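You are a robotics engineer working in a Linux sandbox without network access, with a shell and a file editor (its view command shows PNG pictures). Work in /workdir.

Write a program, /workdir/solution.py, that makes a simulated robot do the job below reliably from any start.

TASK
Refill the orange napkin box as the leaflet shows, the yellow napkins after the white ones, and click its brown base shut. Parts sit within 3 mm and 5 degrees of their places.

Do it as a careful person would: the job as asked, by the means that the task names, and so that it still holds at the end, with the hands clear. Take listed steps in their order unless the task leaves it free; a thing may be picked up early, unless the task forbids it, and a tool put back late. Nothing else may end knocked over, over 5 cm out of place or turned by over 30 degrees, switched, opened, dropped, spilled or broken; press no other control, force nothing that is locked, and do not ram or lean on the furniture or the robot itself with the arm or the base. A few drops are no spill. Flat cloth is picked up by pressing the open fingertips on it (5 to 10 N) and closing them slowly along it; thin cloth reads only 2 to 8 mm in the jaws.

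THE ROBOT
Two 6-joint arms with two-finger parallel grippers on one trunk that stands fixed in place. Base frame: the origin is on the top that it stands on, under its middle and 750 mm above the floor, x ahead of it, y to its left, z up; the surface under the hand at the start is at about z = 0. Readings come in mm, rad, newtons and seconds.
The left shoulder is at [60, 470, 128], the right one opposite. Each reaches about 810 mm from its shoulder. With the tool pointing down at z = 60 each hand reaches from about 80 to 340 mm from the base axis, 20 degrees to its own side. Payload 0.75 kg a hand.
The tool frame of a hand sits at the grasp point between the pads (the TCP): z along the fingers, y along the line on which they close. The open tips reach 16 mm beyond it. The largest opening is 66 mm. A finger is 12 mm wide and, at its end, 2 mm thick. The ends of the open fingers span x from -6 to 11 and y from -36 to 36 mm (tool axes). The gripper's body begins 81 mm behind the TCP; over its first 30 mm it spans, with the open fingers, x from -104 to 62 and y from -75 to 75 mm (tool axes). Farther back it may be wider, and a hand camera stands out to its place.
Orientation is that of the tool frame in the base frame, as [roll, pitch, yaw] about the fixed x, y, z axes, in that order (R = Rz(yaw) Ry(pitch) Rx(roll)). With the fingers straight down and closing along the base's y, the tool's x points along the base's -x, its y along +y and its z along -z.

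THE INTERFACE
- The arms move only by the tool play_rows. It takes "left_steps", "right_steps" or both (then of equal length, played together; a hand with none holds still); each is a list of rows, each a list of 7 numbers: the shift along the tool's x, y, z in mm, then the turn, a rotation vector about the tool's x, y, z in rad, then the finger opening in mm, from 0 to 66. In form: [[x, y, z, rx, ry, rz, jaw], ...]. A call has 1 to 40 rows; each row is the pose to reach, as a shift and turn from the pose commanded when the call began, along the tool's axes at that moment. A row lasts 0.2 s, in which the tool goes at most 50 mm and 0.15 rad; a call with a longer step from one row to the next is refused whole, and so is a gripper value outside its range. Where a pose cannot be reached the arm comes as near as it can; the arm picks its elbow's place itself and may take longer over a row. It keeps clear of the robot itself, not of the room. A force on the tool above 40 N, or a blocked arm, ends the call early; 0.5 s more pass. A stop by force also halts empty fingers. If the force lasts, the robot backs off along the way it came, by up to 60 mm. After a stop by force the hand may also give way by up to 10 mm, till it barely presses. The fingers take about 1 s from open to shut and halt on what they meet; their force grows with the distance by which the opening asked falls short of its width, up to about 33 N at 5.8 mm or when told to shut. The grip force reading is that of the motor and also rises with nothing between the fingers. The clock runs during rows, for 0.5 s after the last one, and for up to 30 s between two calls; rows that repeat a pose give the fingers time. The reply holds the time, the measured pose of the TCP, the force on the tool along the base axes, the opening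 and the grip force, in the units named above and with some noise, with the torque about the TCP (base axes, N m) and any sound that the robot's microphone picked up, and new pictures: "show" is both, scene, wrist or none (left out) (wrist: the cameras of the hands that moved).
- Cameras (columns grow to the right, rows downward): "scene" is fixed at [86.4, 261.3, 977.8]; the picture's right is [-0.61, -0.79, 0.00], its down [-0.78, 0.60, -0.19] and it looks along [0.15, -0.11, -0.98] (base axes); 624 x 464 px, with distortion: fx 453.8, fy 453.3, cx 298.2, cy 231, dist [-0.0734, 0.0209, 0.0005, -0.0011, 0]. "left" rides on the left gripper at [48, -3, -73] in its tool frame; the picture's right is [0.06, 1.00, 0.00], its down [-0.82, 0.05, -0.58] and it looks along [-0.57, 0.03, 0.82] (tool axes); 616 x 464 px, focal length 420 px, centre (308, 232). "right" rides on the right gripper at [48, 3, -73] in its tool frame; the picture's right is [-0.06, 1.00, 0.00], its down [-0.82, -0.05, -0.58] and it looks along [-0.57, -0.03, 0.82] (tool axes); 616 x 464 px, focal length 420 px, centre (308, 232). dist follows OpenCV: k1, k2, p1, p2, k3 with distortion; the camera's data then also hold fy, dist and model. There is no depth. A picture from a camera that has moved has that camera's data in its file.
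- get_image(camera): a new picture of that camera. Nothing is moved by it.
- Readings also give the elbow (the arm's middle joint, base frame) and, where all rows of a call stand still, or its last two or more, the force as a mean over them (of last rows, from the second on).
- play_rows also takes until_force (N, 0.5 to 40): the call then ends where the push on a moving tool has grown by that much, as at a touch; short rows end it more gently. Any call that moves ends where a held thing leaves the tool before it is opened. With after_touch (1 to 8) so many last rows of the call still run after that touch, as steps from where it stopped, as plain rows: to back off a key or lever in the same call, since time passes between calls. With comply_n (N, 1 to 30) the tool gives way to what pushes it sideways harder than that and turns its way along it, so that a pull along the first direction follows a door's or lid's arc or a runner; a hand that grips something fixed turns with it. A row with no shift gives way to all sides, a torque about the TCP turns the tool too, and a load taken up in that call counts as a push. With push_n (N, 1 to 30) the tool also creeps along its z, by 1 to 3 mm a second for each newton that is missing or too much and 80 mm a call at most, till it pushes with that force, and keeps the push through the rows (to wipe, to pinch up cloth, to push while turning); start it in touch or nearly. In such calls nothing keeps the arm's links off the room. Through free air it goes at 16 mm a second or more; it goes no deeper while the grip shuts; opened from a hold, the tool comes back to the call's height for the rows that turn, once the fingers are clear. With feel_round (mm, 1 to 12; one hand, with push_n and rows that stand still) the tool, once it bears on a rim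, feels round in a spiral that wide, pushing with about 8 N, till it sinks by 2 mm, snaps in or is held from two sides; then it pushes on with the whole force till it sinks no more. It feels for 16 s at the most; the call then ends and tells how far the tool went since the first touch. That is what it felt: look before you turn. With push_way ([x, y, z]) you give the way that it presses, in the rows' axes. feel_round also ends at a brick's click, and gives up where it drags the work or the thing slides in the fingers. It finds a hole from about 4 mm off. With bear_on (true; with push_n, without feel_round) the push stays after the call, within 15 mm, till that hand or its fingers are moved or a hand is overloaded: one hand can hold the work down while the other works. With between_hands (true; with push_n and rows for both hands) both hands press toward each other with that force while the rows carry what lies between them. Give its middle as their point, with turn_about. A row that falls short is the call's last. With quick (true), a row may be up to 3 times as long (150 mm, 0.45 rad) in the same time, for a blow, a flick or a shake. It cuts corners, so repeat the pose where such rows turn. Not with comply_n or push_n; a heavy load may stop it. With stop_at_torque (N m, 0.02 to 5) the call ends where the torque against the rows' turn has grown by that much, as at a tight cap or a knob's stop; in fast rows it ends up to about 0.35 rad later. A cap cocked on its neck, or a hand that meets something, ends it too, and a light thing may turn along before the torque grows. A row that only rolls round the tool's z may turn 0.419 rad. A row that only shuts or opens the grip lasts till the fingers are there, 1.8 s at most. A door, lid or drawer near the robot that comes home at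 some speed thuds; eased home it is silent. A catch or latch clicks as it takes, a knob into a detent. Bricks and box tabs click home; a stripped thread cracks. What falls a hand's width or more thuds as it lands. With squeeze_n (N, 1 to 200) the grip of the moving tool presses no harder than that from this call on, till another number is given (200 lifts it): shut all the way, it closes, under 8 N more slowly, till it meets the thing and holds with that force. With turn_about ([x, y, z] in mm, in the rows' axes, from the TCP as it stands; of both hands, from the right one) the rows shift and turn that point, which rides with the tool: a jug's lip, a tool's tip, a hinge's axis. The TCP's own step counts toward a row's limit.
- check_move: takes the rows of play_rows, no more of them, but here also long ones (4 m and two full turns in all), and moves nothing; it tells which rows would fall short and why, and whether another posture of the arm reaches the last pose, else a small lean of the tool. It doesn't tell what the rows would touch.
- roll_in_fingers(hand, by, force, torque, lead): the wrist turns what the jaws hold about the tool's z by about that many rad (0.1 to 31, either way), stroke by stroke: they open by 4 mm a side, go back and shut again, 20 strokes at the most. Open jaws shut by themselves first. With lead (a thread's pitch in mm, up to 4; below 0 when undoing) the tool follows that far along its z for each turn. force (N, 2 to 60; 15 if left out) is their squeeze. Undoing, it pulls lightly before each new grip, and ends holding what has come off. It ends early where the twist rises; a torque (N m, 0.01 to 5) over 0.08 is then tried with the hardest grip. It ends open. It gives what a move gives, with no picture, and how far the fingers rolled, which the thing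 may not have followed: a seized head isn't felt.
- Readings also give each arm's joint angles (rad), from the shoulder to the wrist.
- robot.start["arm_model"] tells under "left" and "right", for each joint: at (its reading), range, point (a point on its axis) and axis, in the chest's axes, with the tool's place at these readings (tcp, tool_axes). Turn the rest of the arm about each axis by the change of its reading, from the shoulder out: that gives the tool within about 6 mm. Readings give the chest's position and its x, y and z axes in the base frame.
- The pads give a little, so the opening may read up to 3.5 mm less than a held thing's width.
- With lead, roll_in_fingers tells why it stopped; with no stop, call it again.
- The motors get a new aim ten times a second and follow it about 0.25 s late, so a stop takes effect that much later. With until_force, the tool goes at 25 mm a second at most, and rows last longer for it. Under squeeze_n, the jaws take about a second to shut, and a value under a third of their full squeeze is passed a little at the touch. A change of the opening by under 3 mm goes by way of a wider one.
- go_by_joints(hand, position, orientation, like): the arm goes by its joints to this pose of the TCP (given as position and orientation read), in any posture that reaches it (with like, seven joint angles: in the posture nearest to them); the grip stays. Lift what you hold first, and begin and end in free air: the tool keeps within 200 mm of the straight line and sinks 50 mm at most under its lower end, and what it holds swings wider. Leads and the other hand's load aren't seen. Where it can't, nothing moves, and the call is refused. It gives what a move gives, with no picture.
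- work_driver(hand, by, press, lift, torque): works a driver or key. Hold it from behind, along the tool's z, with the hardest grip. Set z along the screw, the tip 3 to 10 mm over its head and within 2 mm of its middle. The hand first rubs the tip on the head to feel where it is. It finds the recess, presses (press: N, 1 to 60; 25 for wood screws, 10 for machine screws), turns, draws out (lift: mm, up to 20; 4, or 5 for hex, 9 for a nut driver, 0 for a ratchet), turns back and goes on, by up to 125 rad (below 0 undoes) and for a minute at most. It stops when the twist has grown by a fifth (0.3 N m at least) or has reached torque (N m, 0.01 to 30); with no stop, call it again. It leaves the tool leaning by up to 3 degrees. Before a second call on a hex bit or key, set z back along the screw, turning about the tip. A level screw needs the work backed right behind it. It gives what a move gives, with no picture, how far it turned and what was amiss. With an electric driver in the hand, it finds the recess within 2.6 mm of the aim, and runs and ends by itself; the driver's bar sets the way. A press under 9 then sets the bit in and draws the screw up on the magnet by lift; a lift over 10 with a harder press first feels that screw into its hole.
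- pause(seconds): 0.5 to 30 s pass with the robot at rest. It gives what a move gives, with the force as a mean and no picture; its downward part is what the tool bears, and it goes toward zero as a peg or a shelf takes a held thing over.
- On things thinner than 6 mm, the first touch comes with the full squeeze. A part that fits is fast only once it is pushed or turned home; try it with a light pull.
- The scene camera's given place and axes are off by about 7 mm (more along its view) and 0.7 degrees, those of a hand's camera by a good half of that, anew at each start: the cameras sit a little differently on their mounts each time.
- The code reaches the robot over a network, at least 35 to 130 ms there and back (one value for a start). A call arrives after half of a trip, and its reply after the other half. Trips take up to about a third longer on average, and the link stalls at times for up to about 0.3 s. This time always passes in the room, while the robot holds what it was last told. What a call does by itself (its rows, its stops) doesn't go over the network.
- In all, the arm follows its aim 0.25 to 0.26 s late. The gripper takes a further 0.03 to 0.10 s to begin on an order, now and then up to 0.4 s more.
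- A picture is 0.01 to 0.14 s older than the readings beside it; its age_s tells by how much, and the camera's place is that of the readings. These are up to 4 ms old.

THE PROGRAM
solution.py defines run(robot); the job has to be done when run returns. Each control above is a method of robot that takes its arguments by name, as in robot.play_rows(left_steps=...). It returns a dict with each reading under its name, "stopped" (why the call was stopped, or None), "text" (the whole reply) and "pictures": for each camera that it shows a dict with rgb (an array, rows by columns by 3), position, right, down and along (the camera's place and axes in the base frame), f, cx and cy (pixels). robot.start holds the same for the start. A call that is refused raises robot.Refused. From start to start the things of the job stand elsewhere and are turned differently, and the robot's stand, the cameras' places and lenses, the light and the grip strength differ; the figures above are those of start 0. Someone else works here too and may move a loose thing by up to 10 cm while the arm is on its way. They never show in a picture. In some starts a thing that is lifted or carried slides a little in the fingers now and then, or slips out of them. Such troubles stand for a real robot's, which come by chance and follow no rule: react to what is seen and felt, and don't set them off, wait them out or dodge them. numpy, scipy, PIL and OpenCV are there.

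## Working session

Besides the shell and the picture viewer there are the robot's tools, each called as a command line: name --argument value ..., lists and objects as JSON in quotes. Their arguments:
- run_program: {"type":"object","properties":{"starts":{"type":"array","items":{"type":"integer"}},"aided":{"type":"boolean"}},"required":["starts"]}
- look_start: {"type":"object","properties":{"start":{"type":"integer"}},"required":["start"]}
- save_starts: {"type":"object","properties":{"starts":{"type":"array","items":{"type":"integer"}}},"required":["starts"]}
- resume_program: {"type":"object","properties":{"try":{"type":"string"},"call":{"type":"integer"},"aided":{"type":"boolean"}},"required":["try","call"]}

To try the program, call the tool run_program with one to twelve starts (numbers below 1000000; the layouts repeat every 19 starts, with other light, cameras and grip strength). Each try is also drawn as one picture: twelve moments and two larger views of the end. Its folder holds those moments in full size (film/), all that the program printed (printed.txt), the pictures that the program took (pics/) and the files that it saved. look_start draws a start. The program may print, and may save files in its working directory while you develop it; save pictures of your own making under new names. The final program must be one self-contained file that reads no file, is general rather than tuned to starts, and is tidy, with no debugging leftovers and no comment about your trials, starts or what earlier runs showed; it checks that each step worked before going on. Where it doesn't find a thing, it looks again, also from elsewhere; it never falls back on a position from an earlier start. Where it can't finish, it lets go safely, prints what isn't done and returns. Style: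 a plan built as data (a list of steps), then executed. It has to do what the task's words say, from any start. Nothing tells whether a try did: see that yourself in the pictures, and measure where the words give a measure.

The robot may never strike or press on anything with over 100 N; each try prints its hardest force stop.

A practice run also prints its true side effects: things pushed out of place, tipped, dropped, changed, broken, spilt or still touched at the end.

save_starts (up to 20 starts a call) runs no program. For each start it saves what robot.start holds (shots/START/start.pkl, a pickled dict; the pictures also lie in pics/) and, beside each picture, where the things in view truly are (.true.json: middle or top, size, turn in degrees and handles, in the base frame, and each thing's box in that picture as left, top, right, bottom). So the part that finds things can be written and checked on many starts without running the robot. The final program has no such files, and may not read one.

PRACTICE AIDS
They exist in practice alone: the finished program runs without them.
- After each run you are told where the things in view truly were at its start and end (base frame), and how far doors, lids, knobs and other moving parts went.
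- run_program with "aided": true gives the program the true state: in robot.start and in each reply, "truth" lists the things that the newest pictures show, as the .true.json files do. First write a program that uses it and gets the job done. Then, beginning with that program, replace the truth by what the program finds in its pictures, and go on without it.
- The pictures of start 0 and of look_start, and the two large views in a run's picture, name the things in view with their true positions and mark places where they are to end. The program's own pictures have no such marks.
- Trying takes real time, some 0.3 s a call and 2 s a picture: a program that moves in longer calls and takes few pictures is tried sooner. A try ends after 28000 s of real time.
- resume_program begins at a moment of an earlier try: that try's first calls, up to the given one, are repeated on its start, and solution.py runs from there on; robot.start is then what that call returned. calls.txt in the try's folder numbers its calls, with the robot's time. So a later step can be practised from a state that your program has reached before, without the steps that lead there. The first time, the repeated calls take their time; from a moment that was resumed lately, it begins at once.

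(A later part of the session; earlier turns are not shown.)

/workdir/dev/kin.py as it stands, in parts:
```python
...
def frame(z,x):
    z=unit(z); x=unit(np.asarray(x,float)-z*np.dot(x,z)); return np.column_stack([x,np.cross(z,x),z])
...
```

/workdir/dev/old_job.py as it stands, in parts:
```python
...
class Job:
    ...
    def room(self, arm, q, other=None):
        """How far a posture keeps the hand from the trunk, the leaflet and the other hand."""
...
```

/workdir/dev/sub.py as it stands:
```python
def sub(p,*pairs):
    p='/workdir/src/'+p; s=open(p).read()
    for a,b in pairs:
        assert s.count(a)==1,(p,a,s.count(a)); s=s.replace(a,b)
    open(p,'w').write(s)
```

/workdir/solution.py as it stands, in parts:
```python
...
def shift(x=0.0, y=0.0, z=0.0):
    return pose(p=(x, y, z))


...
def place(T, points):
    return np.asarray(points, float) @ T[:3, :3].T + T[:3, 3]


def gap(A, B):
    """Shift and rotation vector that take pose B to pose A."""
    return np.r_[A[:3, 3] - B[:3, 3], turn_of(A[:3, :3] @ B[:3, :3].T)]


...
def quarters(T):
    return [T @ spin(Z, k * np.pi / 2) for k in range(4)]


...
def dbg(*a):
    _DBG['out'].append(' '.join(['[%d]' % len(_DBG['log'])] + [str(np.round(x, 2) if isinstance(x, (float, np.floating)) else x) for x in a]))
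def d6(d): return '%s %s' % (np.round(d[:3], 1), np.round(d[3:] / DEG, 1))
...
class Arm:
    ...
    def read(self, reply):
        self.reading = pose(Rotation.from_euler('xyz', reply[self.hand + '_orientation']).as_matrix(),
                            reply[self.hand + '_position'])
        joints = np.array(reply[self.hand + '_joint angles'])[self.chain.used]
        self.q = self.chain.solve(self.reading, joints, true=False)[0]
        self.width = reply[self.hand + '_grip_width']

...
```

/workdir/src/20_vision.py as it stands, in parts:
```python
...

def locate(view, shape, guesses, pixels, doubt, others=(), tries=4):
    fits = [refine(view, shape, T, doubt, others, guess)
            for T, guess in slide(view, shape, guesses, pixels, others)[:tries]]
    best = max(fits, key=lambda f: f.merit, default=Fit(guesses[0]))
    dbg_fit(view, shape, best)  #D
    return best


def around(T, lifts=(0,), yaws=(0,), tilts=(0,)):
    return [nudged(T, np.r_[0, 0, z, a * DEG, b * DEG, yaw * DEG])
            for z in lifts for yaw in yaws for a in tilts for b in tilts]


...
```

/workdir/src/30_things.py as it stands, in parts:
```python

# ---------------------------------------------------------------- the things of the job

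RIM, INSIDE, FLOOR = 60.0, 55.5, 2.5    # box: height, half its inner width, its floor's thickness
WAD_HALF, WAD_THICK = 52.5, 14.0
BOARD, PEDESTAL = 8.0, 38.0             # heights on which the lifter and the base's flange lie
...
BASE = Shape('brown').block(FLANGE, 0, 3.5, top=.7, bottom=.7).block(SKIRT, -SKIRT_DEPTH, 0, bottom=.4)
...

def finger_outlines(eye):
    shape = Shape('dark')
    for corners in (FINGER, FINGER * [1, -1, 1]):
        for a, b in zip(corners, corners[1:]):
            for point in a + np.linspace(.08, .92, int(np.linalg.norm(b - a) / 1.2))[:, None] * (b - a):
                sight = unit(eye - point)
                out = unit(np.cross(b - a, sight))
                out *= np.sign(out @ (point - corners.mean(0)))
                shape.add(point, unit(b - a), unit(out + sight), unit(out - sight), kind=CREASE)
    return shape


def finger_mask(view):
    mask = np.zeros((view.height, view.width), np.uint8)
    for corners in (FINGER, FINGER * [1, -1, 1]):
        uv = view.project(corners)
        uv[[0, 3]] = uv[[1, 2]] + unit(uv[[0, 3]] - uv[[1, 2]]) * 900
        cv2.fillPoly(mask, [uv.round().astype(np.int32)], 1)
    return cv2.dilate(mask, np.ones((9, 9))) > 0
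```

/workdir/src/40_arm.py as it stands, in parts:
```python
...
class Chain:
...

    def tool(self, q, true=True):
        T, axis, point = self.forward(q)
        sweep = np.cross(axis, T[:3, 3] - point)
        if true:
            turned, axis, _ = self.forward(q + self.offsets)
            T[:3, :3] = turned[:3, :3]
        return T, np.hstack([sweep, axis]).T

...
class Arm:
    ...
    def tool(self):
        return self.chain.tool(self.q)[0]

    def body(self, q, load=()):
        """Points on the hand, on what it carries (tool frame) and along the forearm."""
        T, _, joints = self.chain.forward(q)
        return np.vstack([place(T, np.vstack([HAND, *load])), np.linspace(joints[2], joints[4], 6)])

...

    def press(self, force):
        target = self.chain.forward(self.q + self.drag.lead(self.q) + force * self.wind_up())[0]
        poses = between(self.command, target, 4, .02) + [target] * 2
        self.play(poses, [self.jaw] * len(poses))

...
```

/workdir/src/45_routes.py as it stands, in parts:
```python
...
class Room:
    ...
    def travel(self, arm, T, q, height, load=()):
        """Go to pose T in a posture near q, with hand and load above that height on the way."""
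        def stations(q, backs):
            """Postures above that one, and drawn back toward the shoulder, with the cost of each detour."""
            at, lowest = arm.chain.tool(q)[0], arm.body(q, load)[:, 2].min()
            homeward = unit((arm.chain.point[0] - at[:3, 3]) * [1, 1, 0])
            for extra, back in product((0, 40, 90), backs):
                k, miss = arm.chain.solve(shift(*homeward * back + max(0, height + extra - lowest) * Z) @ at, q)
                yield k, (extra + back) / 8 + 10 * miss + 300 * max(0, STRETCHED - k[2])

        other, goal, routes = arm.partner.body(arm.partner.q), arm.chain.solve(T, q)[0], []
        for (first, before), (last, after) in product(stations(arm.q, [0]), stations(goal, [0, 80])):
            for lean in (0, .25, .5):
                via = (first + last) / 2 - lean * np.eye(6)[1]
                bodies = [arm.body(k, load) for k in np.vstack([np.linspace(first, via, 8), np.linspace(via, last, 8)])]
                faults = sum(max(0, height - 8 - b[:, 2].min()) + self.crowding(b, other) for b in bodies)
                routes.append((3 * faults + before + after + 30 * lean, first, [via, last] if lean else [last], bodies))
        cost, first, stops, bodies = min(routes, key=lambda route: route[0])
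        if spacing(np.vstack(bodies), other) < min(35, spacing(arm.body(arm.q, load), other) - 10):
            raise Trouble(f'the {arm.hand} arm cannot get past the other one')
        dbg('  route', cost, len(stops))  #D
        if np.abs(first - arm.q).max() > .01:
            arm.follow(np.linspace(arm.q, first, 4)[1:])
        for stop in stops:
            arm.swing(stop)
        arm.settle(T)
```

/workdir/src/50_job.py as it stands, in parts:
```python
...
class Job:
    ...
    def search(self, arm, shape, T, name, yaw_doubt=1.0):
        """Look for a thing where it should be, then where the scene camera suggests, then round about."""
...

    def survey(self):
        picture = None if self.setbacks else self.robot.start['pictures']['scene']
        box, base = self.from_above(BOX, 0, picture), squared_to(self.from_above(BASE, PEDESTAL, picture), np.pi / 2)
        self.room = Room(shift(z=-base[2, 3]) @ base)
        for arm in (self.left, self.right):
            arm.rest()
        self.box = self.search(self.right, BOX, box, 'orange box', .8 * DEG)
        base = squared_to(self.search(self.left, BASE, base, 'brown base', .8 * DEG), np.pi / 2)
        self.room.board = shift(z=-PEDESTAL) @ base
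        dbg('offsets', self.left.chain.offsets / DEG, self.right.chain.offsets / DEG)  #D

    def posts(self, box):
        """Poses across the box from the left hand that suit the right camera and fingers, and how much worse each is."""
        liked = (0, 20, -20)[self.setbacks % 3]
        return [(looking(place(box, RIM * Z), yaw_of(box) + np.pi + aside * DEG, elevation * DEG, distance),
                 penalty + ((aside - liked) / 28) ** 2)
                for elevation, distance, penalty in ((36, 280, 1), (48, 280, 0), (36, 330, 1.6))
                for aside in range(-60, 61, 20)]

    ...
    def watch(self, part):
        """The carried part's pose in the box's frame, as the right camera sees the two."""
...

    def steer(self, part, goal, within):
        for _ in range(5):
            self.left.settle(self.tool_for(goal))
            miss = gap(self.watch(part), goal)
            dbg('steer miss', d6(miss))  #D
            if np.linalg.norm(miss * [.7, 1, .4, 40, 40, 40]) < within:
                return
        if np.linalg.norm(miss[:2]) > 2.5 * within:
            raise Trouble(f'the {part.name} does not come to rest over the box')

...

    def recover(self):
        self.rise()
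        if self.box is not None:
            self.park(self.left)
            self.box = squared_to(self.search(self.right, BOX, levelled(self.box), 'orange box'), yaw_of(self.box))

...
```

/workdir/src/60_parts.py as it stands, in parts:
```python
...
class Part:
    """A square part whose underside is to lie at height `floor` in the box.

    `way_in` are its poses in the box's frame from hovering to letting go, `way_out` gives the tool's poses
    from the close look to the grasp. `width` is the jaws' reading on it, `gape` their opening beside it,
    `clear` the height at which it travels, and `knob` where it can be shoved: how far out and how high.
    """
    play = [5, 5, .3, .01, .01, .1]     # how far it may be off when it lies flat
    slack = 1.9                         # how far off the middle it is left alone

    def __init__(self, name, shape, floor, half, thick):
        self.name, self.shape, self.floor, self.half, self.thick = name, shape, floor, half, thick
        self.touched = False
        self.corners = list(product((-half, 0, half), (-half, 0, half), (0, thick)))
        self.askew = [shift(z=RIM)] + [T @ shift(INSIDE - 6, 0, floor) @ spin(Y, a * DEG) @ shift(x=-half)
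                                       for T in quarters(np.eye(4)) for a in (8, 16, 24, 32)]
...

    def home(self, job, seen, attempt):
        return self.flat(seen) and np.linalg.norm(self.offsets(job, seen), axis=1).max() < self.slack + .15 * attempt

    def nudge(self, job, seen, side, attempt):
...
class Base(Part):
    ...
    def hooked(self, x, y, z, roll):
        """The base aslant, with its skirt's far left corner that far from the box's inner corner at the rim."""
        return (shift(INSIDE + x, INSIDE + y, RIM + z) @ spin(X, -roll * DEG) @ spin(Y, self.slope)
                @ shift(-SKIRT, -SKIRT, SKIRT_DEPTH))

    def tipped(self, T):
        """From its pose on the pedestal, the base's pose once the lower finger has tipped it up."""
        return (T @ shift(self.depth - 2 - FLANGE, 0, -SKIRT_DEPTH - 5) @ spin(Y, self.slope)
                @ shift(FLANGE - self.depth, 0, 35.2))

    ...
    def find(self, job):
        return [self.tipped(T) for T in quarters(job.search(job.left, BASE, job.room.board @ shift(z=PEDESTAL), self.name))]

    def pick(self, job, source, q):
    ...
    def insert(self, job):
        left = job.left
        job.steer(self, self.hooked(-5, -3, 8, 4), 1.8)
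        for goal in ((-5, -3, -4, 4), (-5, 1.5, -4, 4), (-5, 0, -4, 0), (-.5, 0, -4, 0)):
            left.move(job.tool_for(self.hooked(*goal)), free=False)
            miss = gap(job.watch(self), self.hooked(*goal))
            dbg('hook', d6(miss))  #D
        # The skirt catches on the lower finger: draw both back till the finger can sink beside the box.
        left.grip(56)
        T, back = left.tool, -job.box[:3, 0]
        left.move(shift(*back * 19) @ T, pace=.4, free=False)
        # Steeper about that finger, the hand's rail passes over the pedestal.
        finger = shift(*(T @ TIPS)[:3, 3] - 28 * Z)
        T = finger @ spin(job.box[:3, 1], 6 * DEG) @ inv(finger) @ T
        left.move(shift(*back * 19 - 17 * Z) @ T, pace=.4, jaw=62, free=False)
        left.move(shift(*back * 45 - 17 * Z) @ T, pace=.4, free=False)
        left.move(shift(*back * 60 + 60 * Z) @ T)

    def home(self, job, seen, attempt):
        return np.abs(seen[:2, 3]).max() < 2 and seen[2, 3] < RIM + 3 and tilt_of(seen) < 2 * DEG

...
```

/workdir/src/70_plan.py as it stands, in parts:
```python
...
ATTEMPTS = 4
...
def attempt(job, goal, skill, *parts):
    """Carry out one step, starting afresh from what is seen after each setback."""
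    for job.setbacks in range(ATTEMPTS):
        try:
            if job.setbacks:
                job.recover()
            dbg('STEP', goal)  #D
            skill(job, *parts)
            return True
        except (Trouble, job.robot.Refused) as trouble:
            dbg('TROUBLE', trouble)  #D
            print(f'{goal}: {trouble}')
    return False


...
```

View /workdir/v/a.png

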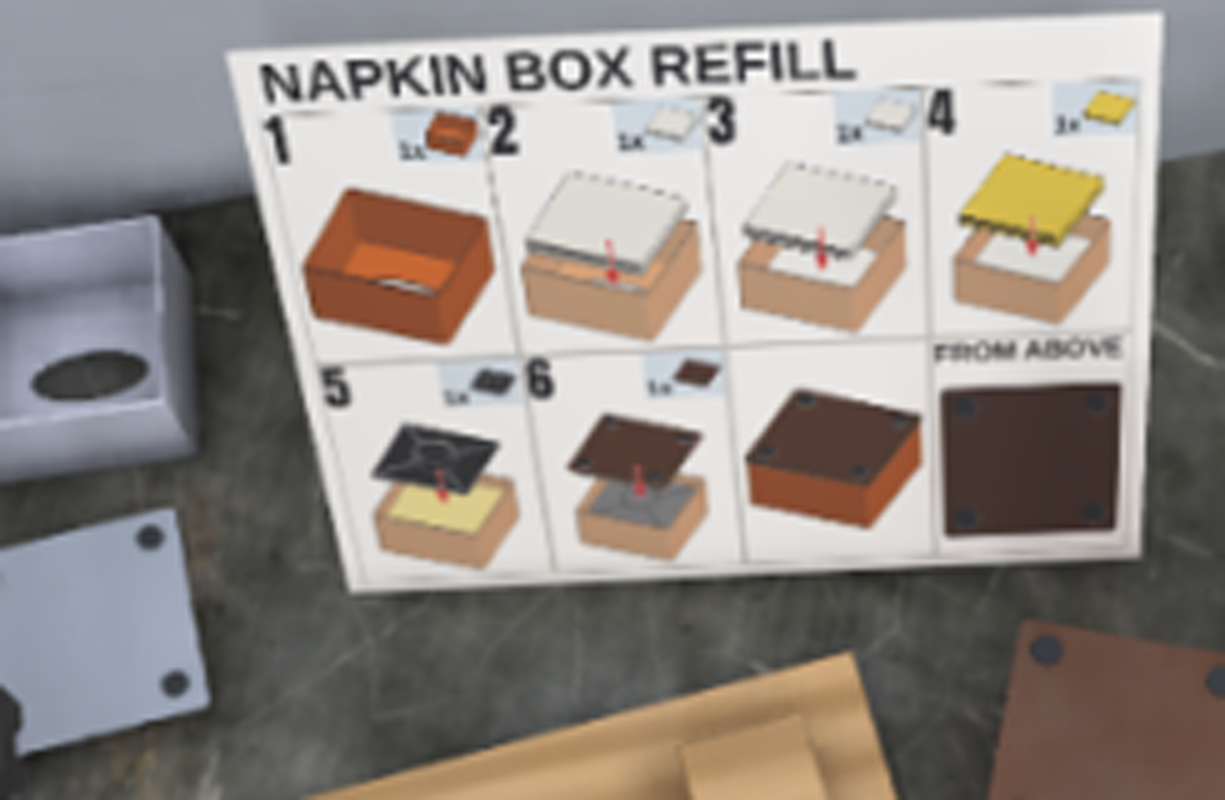

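```bash
cd /workdir && cat dev/build.py && python3 dev/build.py final && wc -l solution.py && awk 'length>120{print FILENAME":"NR": "length}' solution.py; grep -n "dbg\|#D\|truth" solution.py; python3 -m pyflakes solution.py 2>&1 | head; python3 - <<'E'
import ast,re,collections
src=open('/workdir/solution.py').read()
t=ast.parse(src)
# unused locals and definitions
names=collections.Counter(re.findall(r'[A-Za-z_]\w*',src))
for n in ast.walk(t):
    if isinstance(n,(ast.FunctionDef,ast.ClassDef)) and names[n.name]<2: print('unused def',n.name)
    if isinstance(n,ast.FunctionDef):
        st={x.id for x in ast.walk(n) if isinstance(x,ast.Name) and isinstance(x.ctx,ast.Store)}
        ld={x.id for x in ast.walk(n) if isinstance(x,ast.Name) and isinstance(x.ctx,ast.Load)}
        ar={a.arg for a in n.args.args}
        if (st-ld)-{'_'}: print('unused local',n.name,(st-ld)-{'_'})
        if ar-ld-{'self'}: print('unused arg',n.name,ar-ld-{'self'})
for n in t.body:
    if isinstance(n,ast.Assign):
        for x in ast.walk(n):
            if isinstance(x,ast.Name) and isinstance(x.ctx,ast.Store) and names[x.id]<2: print('unused const',x.id)
at=collections.Counter(x.attr for x in ast.walk(t) if isinstance(x,ast.Attribute) and isinstance(x.ctx,ast.Load))
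for x in ast.walk(t):
    if isinstance(x,ast.Attribute) and isinstance(x.ctx,ast.Store) and not at[x.attr]: print('unused attr',x.attr)
print(re.findall(r'\n{4,}',src))
for m in re.finditer(r'(\n*)# -{30,} (.*)(\n*)',src): print(len(m[1]),m[2],len(m[3]))
E
```

```text
import sys,glob,re
def build(final=False,extra=None):
    parts=[open(f).read() for f in sorted(glob.glob('/workdir/src/*.py'))]
    s=''.join(parts)
    if final: return ''.join(l for l in s.splitlines(True) if not l.rstrip().endswith('#D'))
    s=parts[0]+open('/workdir/dev/dbg.py').read()+''.join(parts[1:])
    if extra: s+='\n'+open(extra).read()
    s+='''
_run=run
def run(robot):
    spy=Spy(robot)
    try: _run(spy)
    except Exception as e:
        import traceback; print('CRASH', repr(e), [(f.name, f.lineno) for f in traceback.extract_tb(e.__traceback__)][1:])
    finally: spy.dump()
''' if 'def run(' in s else ''
    return s
if __name__=='__main__':
    a=sys.argv[1:] 
    open('/workdir/solution.py','w').write(build(a==['final'],a[0] if a and a[0]!='final' else None))
1384 solution.py
solution.py:868: 121
solution.py:1301: 124
python3.13: No module named pyflakes
unused local travel {'cost'}
unused arg offsets {'job'}
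unused local insert {'miss'}
unused arg home {'attempt', 'job'}
['\n\n\n\n']
3 poses 2
3 pictures 2
3 shapes, and fitting them to pictures 2
2 the things of the job 2
3 the arms 2
4 postures and routes 2
3 the job 2
0 looking 2
0 carrying a part into the box 2
0 the right hand's touches 2
0 setbacks, and the end 2
3 the parts 2
3 the plan 2
```

```bash
cd /workdir && grep -il "slip\|left the\|thud" runs/*/calls.txt runs/*/dbg.txt runs/*/printed.txt 2>/dev/null | head -20; grep -h TROUBLE runs/*/dbg.txt | sed 's/[0-9.-]\+/#/g' | sort | uniq -c | sort -rn | head -20; ls runs | wc -l; head -12 runs/024_start48/calls.txt | cut -c1-200
```

```text
runs/015_start8/dbg.txt
runs/015_start8/printed.txt
     13 [#] TROUBLE the yellow wad does not lie flat in the middle of the box
      4 [#] TROUBLE the right arm fell short
      4 [#] TROUBLE the lifter plate does not go down into the box
      3 [#] TROUBLE the box is no longer where it was
      3 [#] TROUBLE lost sight of the yellow wad or the box
      2 [#] TROUBLE the white wad does not lie flat in the middle of the box
      2 [#] TROUBLE the left arm finds no way: it found no way there; nothing moved
      2 [#] TROUBLE the left arm cannot reach [# # #]
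      2 [#] TROUBLE the base did not snap in
      2 [#] TROUBLE # is not a number from # to #
      1 [#] TROUBLE the white wad is not in the box
      1 [#] TROUBLE the white wad is no longer where it was
      1 [#] TROUBLE the right arm was stopped: stopped (left hand): the held thing left the tool; the commanded pose is now the measured one
      1 [#] TROUBLE the lifter plate does not come to rest over the box
      1 [#] TROUBLE the left arm was stopped: stopped in row # (left hand): the held thing left the tool; the commanded pose is now the measured one
      1 [#] TROUBLE the left arm was stopped: stopped (left hand): the force on the tool passed its limit at # N (the readings are from after the stop) (hand on the other arm); the commanded pose is now the measured one
      1 [#] TROUBLE the left arm fell short
75
1 1.8 s go_by_joints
2 2.5 s go_by_joints
3 4.7 s go_by_joints
4 6.9 s play_rows
5 6.9 s get_image
6 8.6 s go_by_joints
7 10.8 s play_rows
8 10.8 s get_image
9 12.8 s go_by_joints
10 14.9 s play_rows
11 15.0 s get_image
12 16.7 s go_by_joints
```

```bash
cd /workdir && cat runs/015_start8/printed.txt | cut -c1-220; grep -n -B12 -A25 "held thing left" runs/015_start8/dbg.txt | cut -c1-170 | head -90; for r in runs/0{18,19,20,21,22,23,24}_*; do n=$(grep -c TROUBLE $r/dbg.txt); [ $n -gt 0 ] && echo $r $n && grep TROUBLE $r/dbg.txt | cut -c1-150; done
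```

```text
lay the lifter plate on the wads: the lifter plate does not go down into the box
lay the lifter plate on the wads: the left arm was stopped: stopped in row 7 (left hand): the held thing left the tool; the commanded pose is now the measured one
lay the lifter plate on the wads: the right arm was stopped: stopped (left hand): the held thing left the tool; the commanded pose is now the measured one
Not done: lay the lifter plate on the wads; set the brown base on the box; click the base shut; move the hands clear
259-[192]   swing left [ 72.  51.  16.   2. 101. -17.] [  1.2 -58.3 110.6  -0.6 -51.4   1.3] 348.2
260-[193]   settled left [-0.  -1.2  5.9] [-0.9 -0.3 -0.1]
261-[194]   watch 0.95 95.14 [ 0.3 -0.6 -0.1] [ 0.  -0.  -0.2] | 0.81 77.35 [-0.8  1.  -2.6] [ 1.3  0.2 -7.3]
262-[195]   settled left [ 0.7  0.5 -3.7] [ 0.3 -0.  -0.1]
263-[196]   watch 0.97 87.34 [-0.1 -0.1 -0.1] [ 0. -0. -0.] | 0.67 61.19 [ 0.   0.1 -0.2] [-0.3 -0.1  0.5]
264-[196] steer miss [-0.9  0.7 -3.9] [0.1 0.  0.4]
265-[197]   settled left [ 0.5  1.3 -2.5] [ 0.6 -0.1 -0.1]
266-[198]   watch 0.97 87.5 [-0.  -0.1 -0.1] [ 0. -0.  0.] | 0.81 75.64 [-0.1 -1.   0.2] [-1.3 -0.4  0.6]
267-[198] steer miss [-0.6  0.4 -2.2] [ 0.5 -0.6  0.5]
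268-[199]   moved left [-0.9 -0.7  3.6] [-0.2 -0.   0.2]
269-[200]   watch 0.94 102.57 [ 0.  -0.  -0.1] [ 0.  -0.1 -0. ] | 0.91 53.95 [-3.2  2.8 -2.4] [1.6 0.9 0.4]
270-[200] rest miss [-1.6 -4.2  1.4] [-1.1  1.2  0.5]
271:[201]    TEXT ['stopped in row 7 (left hand): the held thing left the tool; the commanded pose is now the measured one']
272:[201] TROUBLE the left arm was stopped: stopped in row 7 (left hand): the held thing left the tool; the commanded pose is now the measured one
273:[202]    TEXT ['stopped (left hand): the held thing left the tool; the commanded pose is now the measured one']
274-[202]   swing right [  32.   14.   84.   18.   90. -115.] [ 1.  -0.  -5.1 -1.1  2.5  0.7] 363.3
275:[202] TROUBLE the right arm was stopped: stopped (left hand): the held thing left the tool; the commanded pose is now the measured one
276-[203]   swing right [  32.   14.   84.   18.   90. -115.] [0. 0. 0. 0. 0. 0.] 364.1
277-[204]   swing left [ 73.  46.  45.   0.  75. -13.] [-0.2 -0.8  1.2  3.6  1.5 -0.2] 364.9
278-[205]   moved left [-0.6 -0.3  6. ] [-0.5  0.   0.1]
runs/018_start33 4
[239] TROUBLE the base did not snap in
[260] TROUBLE the box is no longer where it was
[281] TROUBLE the box is no longer where it was
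[302] TROUBLE the box is no longer where it was
runs/020_start33 1
[210] TROUBLE the base did not snap in
runs/021_start207 4
[155] TROUBLE the left arm finds no way: it found no way there; nothing moved
[171] TROUBLE the left arm finds no way: it found no way there; nothing moved
[185] TROUBLE the left arm was stopped: stopped (left hand): the force on the tool passed its limit at 40 N (the readings are from after the stop) (ha
[191] TROUBLE the left arm fell short
runs/022_start52 5
[66] TROUBLE the white wad is not in the box
[112] TROUBLE lost sight of the yellow wad or the box
[135] TROUBLE lost sight of the yellow wad or the box
[160] TROUBLE lost sight of the yellow wad or the box
[175] TROUBLE the left arm cannot reach [355. -14. 133.]grep: runs/019_*/dbg.txt: No such file or directory
bash: [: -gt: unary operator expected
```

```bash
cd /workdir && cp -r src src_bak_024 && python3 - <<'E'
exec(open('/workdir/dev/sub.py').read())
sub('30_things.py',
 ("\n# ---------------------------------------------------------------- the things of the job","\n\n# ---------------------------------------------------------------- the things of the job"),
 ("def finger_outlines(eye):\n","def finger_outlines(eye):\n    \"\"\"The open fingers' edges as a shape, for a camera at that place in the tool's frame.\"\"\"\n"),
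 ("def finger_mask(view):\n","def finger_mask(view):\n    \"\"\"The pixels that the open fingers cover, for a view posed in the tool's frame.\"\"\"\n"))
sub('20_vision.py',
 ("tries=4):\n    fits","tries=4):\n    \"\"\"The best fit of a shape within so many pixels of the guessed poses.\"\"\"\n    fits"),
 ("tilts=(0,)):\n","tilts=(0,)):\n    \"\"\"Variants of a pose: lifted by mm, turned and tilted by degrees.\"\"\"\n"))
sub('40_arm.py',
 ("    def tool(self, q, true=True):\n","    def tool(self, q, true=True):\n        \"\"\"The tool's pose, with or without the offsets, and its Jacobian.\"\"\"\n"),
 ("    def press(self, force):\n","    def press(self, force):\n        \"\"\"Lean the fingertips straight down on what they touch, with that many newtons.\"\"\"\n"))
sub('45_routes.py',
 ("        cost, first, stops, bodies = min(routes","        _, first, stops, bodies = min(routes"),
 ("        dbg('  route', cost, len(stops))  #D\n",""),
 ("""                bodies = [arm.body(k, load) for k in np.vstack([np.linspace(first, via, 8), np.linspace(via, last, 8)])]
""","""                postures = np.vstack([np.linspace(first, via, 8), np.linspace(via, last, 8)])
                bodies = [arm.body(k, load) for k in postures]
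"""),
 ("""                routes.append((3 * faults + before + after + 30 * lean, first, [via, last] if lean else [last], bodies))
""","""                cost = 3 * faults + before + after + 30 * lean
                routes.append((cost, first, [via, last] if lean else [last], bodies))
"""))
sub('50_job.py',
 ('''"""Poses across the box from the left hand that suit the right camera and fingers, and how much worse each is."""''',
  '''"""Poses for the right hand, across the box from the left one, and how much worse each is."""'''),
 ("    def survey(self):\n","    def survey(self):\n        \"\"\"Find the box and the base, on whose pedestal the refill board's frame is set.\"\"\"\n"),
 ("    def steer(self, part, goal, within):\n","    def steer(self, part, goal, within):\n        \"\"\"Move the carried part in free air till it is seen at that pose in the box's frame.\"\"\"\n"),
 ("    def recover(self):\n","    def recover(self):\n        \"\"\"Clear the hands and find the box anew.\"\"\"\n"))
sub('60_parts.py',
 ("""        return [self.tipped(T) for T in quarters(job.search(job.left, BASE, job.room.board @ shift(z=PEDESTAL), self.name))]
""","""        lying = job.search(job.left, BASE, job.room.board @ shift(z=PEDESTAL), self.name)
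        return [self.tipped(T) for T in quarters(lying)]
"""),
 ("""            miss = gap(job.watch(self), self.hooked(*goal))
            dbg('hook', d6(miss))  #D
""","""            job.watch(self)
"""),
 ("""    `clear` the height at which it travels, and `knob` where it can be shoved: how far out and how high.
""","""    `clear` the height at which it travels, and `knob` where it can be shoved: how far out and how high.
    Each kind of part knows how to `find` it (its possible poses), `pick` it up and `insert` it.
"""),
 ("    def home(self, job, seen, attempt):\n        return self.flat","    def home(self, job, seen, attempt):\n        \"\"\"Whether the part lies in its place.\"\"\"\n        return self.flat"))
sub('70_plan.py',
 ("""    for job.setbacks in range(ATTEMPTS):
        try:
            if job.setbacks:
""","""    for setbacks in range(ATTEMPTS):
        job.setbacks = setbacks
        try:
            if setbacks:
"""))
s=open('/workdir/src/40_arm.py').read().rstrip('\n')+'\n'; open('/workdir/src/40_arm.py','w').write(s)
E
python3 dev/build.py final && python3 - <<'E'
import re
src=open('/workdir/solution.py').read()
for m in re.finditer(r'(\n*)# -{64} (.*)(\n*)',src): print(len(m[1]),m[2],len(m[3]))
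print([ (i+1,len(l)) for i,l in enumerate(src.splitlines()) if len(l)>120 or l!=l.rstrip()])
compile(src,'s','exec')
E
grep -n "#" solution.py | grep -v -- "-----" | cut -c1-150
```

```text
3 poses 2
3 pictures 2
3 shapes, and fitting them to pictures 2
3 the things of the job 2
3 the arms 2
3 postures and routes 2
3 the job 2
3 the parts 2
3 the plan 2
[]
109:# Soft colour classes over log(red / green), log(green / blue) and brightness.
198:# Kinds of edges: the thing's colour lies only inside, at least inside, only outside, or outside a brighter ridge.
376:RIM, INSIDE, FLOOR = 60.0, 55.5, 2.5    # box: height, half its inner width, its floor's thickness
378:BOARD, PEDESTAL = 8.0, 38.0             # heights on which the lifter and the base's flange lie
381:RACK_MIDDLE, RACK_HALF = np.array([284, 0, 25]), np.array([70, 42, 25])     # from the pedestal's foot
383:STANDING = pose(axes(X, -Z), Z * 61) @ shift(z=-WAD_THICK / 2)      # a wad in the rack: its own x points down
396:# The inner face of a fully open finger, in the tool's frame.
430:# Points on the outside of a hand, in the tool's frame: fingertips, rail, camera mounts and wrist.
436:TIPS = shift(4.3, 0, 16.4)      # the middle between the fingertips
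438:RUN_UP = np.array([8, 16, 16, 10, 10, 10]) / 1000           # turns after which the joints slide evenly
439:SOFTNESS = np.array([5, 3.5, 3.5, 15, 15, 15]) / 1000       # rad for each N m
716:STRETCHED = .4      # an elbow bent by less than this makes the arm hard to steer
796:# The room that the right hand needs for its touches and that the left one may be in, in the box's frame.
808:        self.grip = None        # the left tool in the carried part's frame, as planned
809:        self.held = None        # the carried part in the left tool's frame, as seen
810:        self.way_back = None    # how to put the carried part down where it was
811:        self.setbacks = 0       # in the current step; each one changes the side from which the box is watched
903:        # Down in the box too little shows to tell the depth, so there the arm's reading gives the height.
1125:    play = [5, 5, .3, .01, .01, .1]     # how far it may be off when it lies flat
1126:    slack = 1.9                         # how far off the middle it is left alone
1181:        # At the box the top face shows, and from aside a flank; in the rack the whole outline does.
1221:        # The finger stays steeper than the wad, so drawing it out does not drag the wad onto the rim.
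1269:        away = board[:3, 0] * max(0, 145 - place(inv(board), fit.T[:3, 3])[0])      # from under the base
1336:        # The skirt catches on the lower finger: draw both back till the finger can sink beside the box.
1340:        # Steeper about that finger, the hand's rail passes over the pedestal.
```

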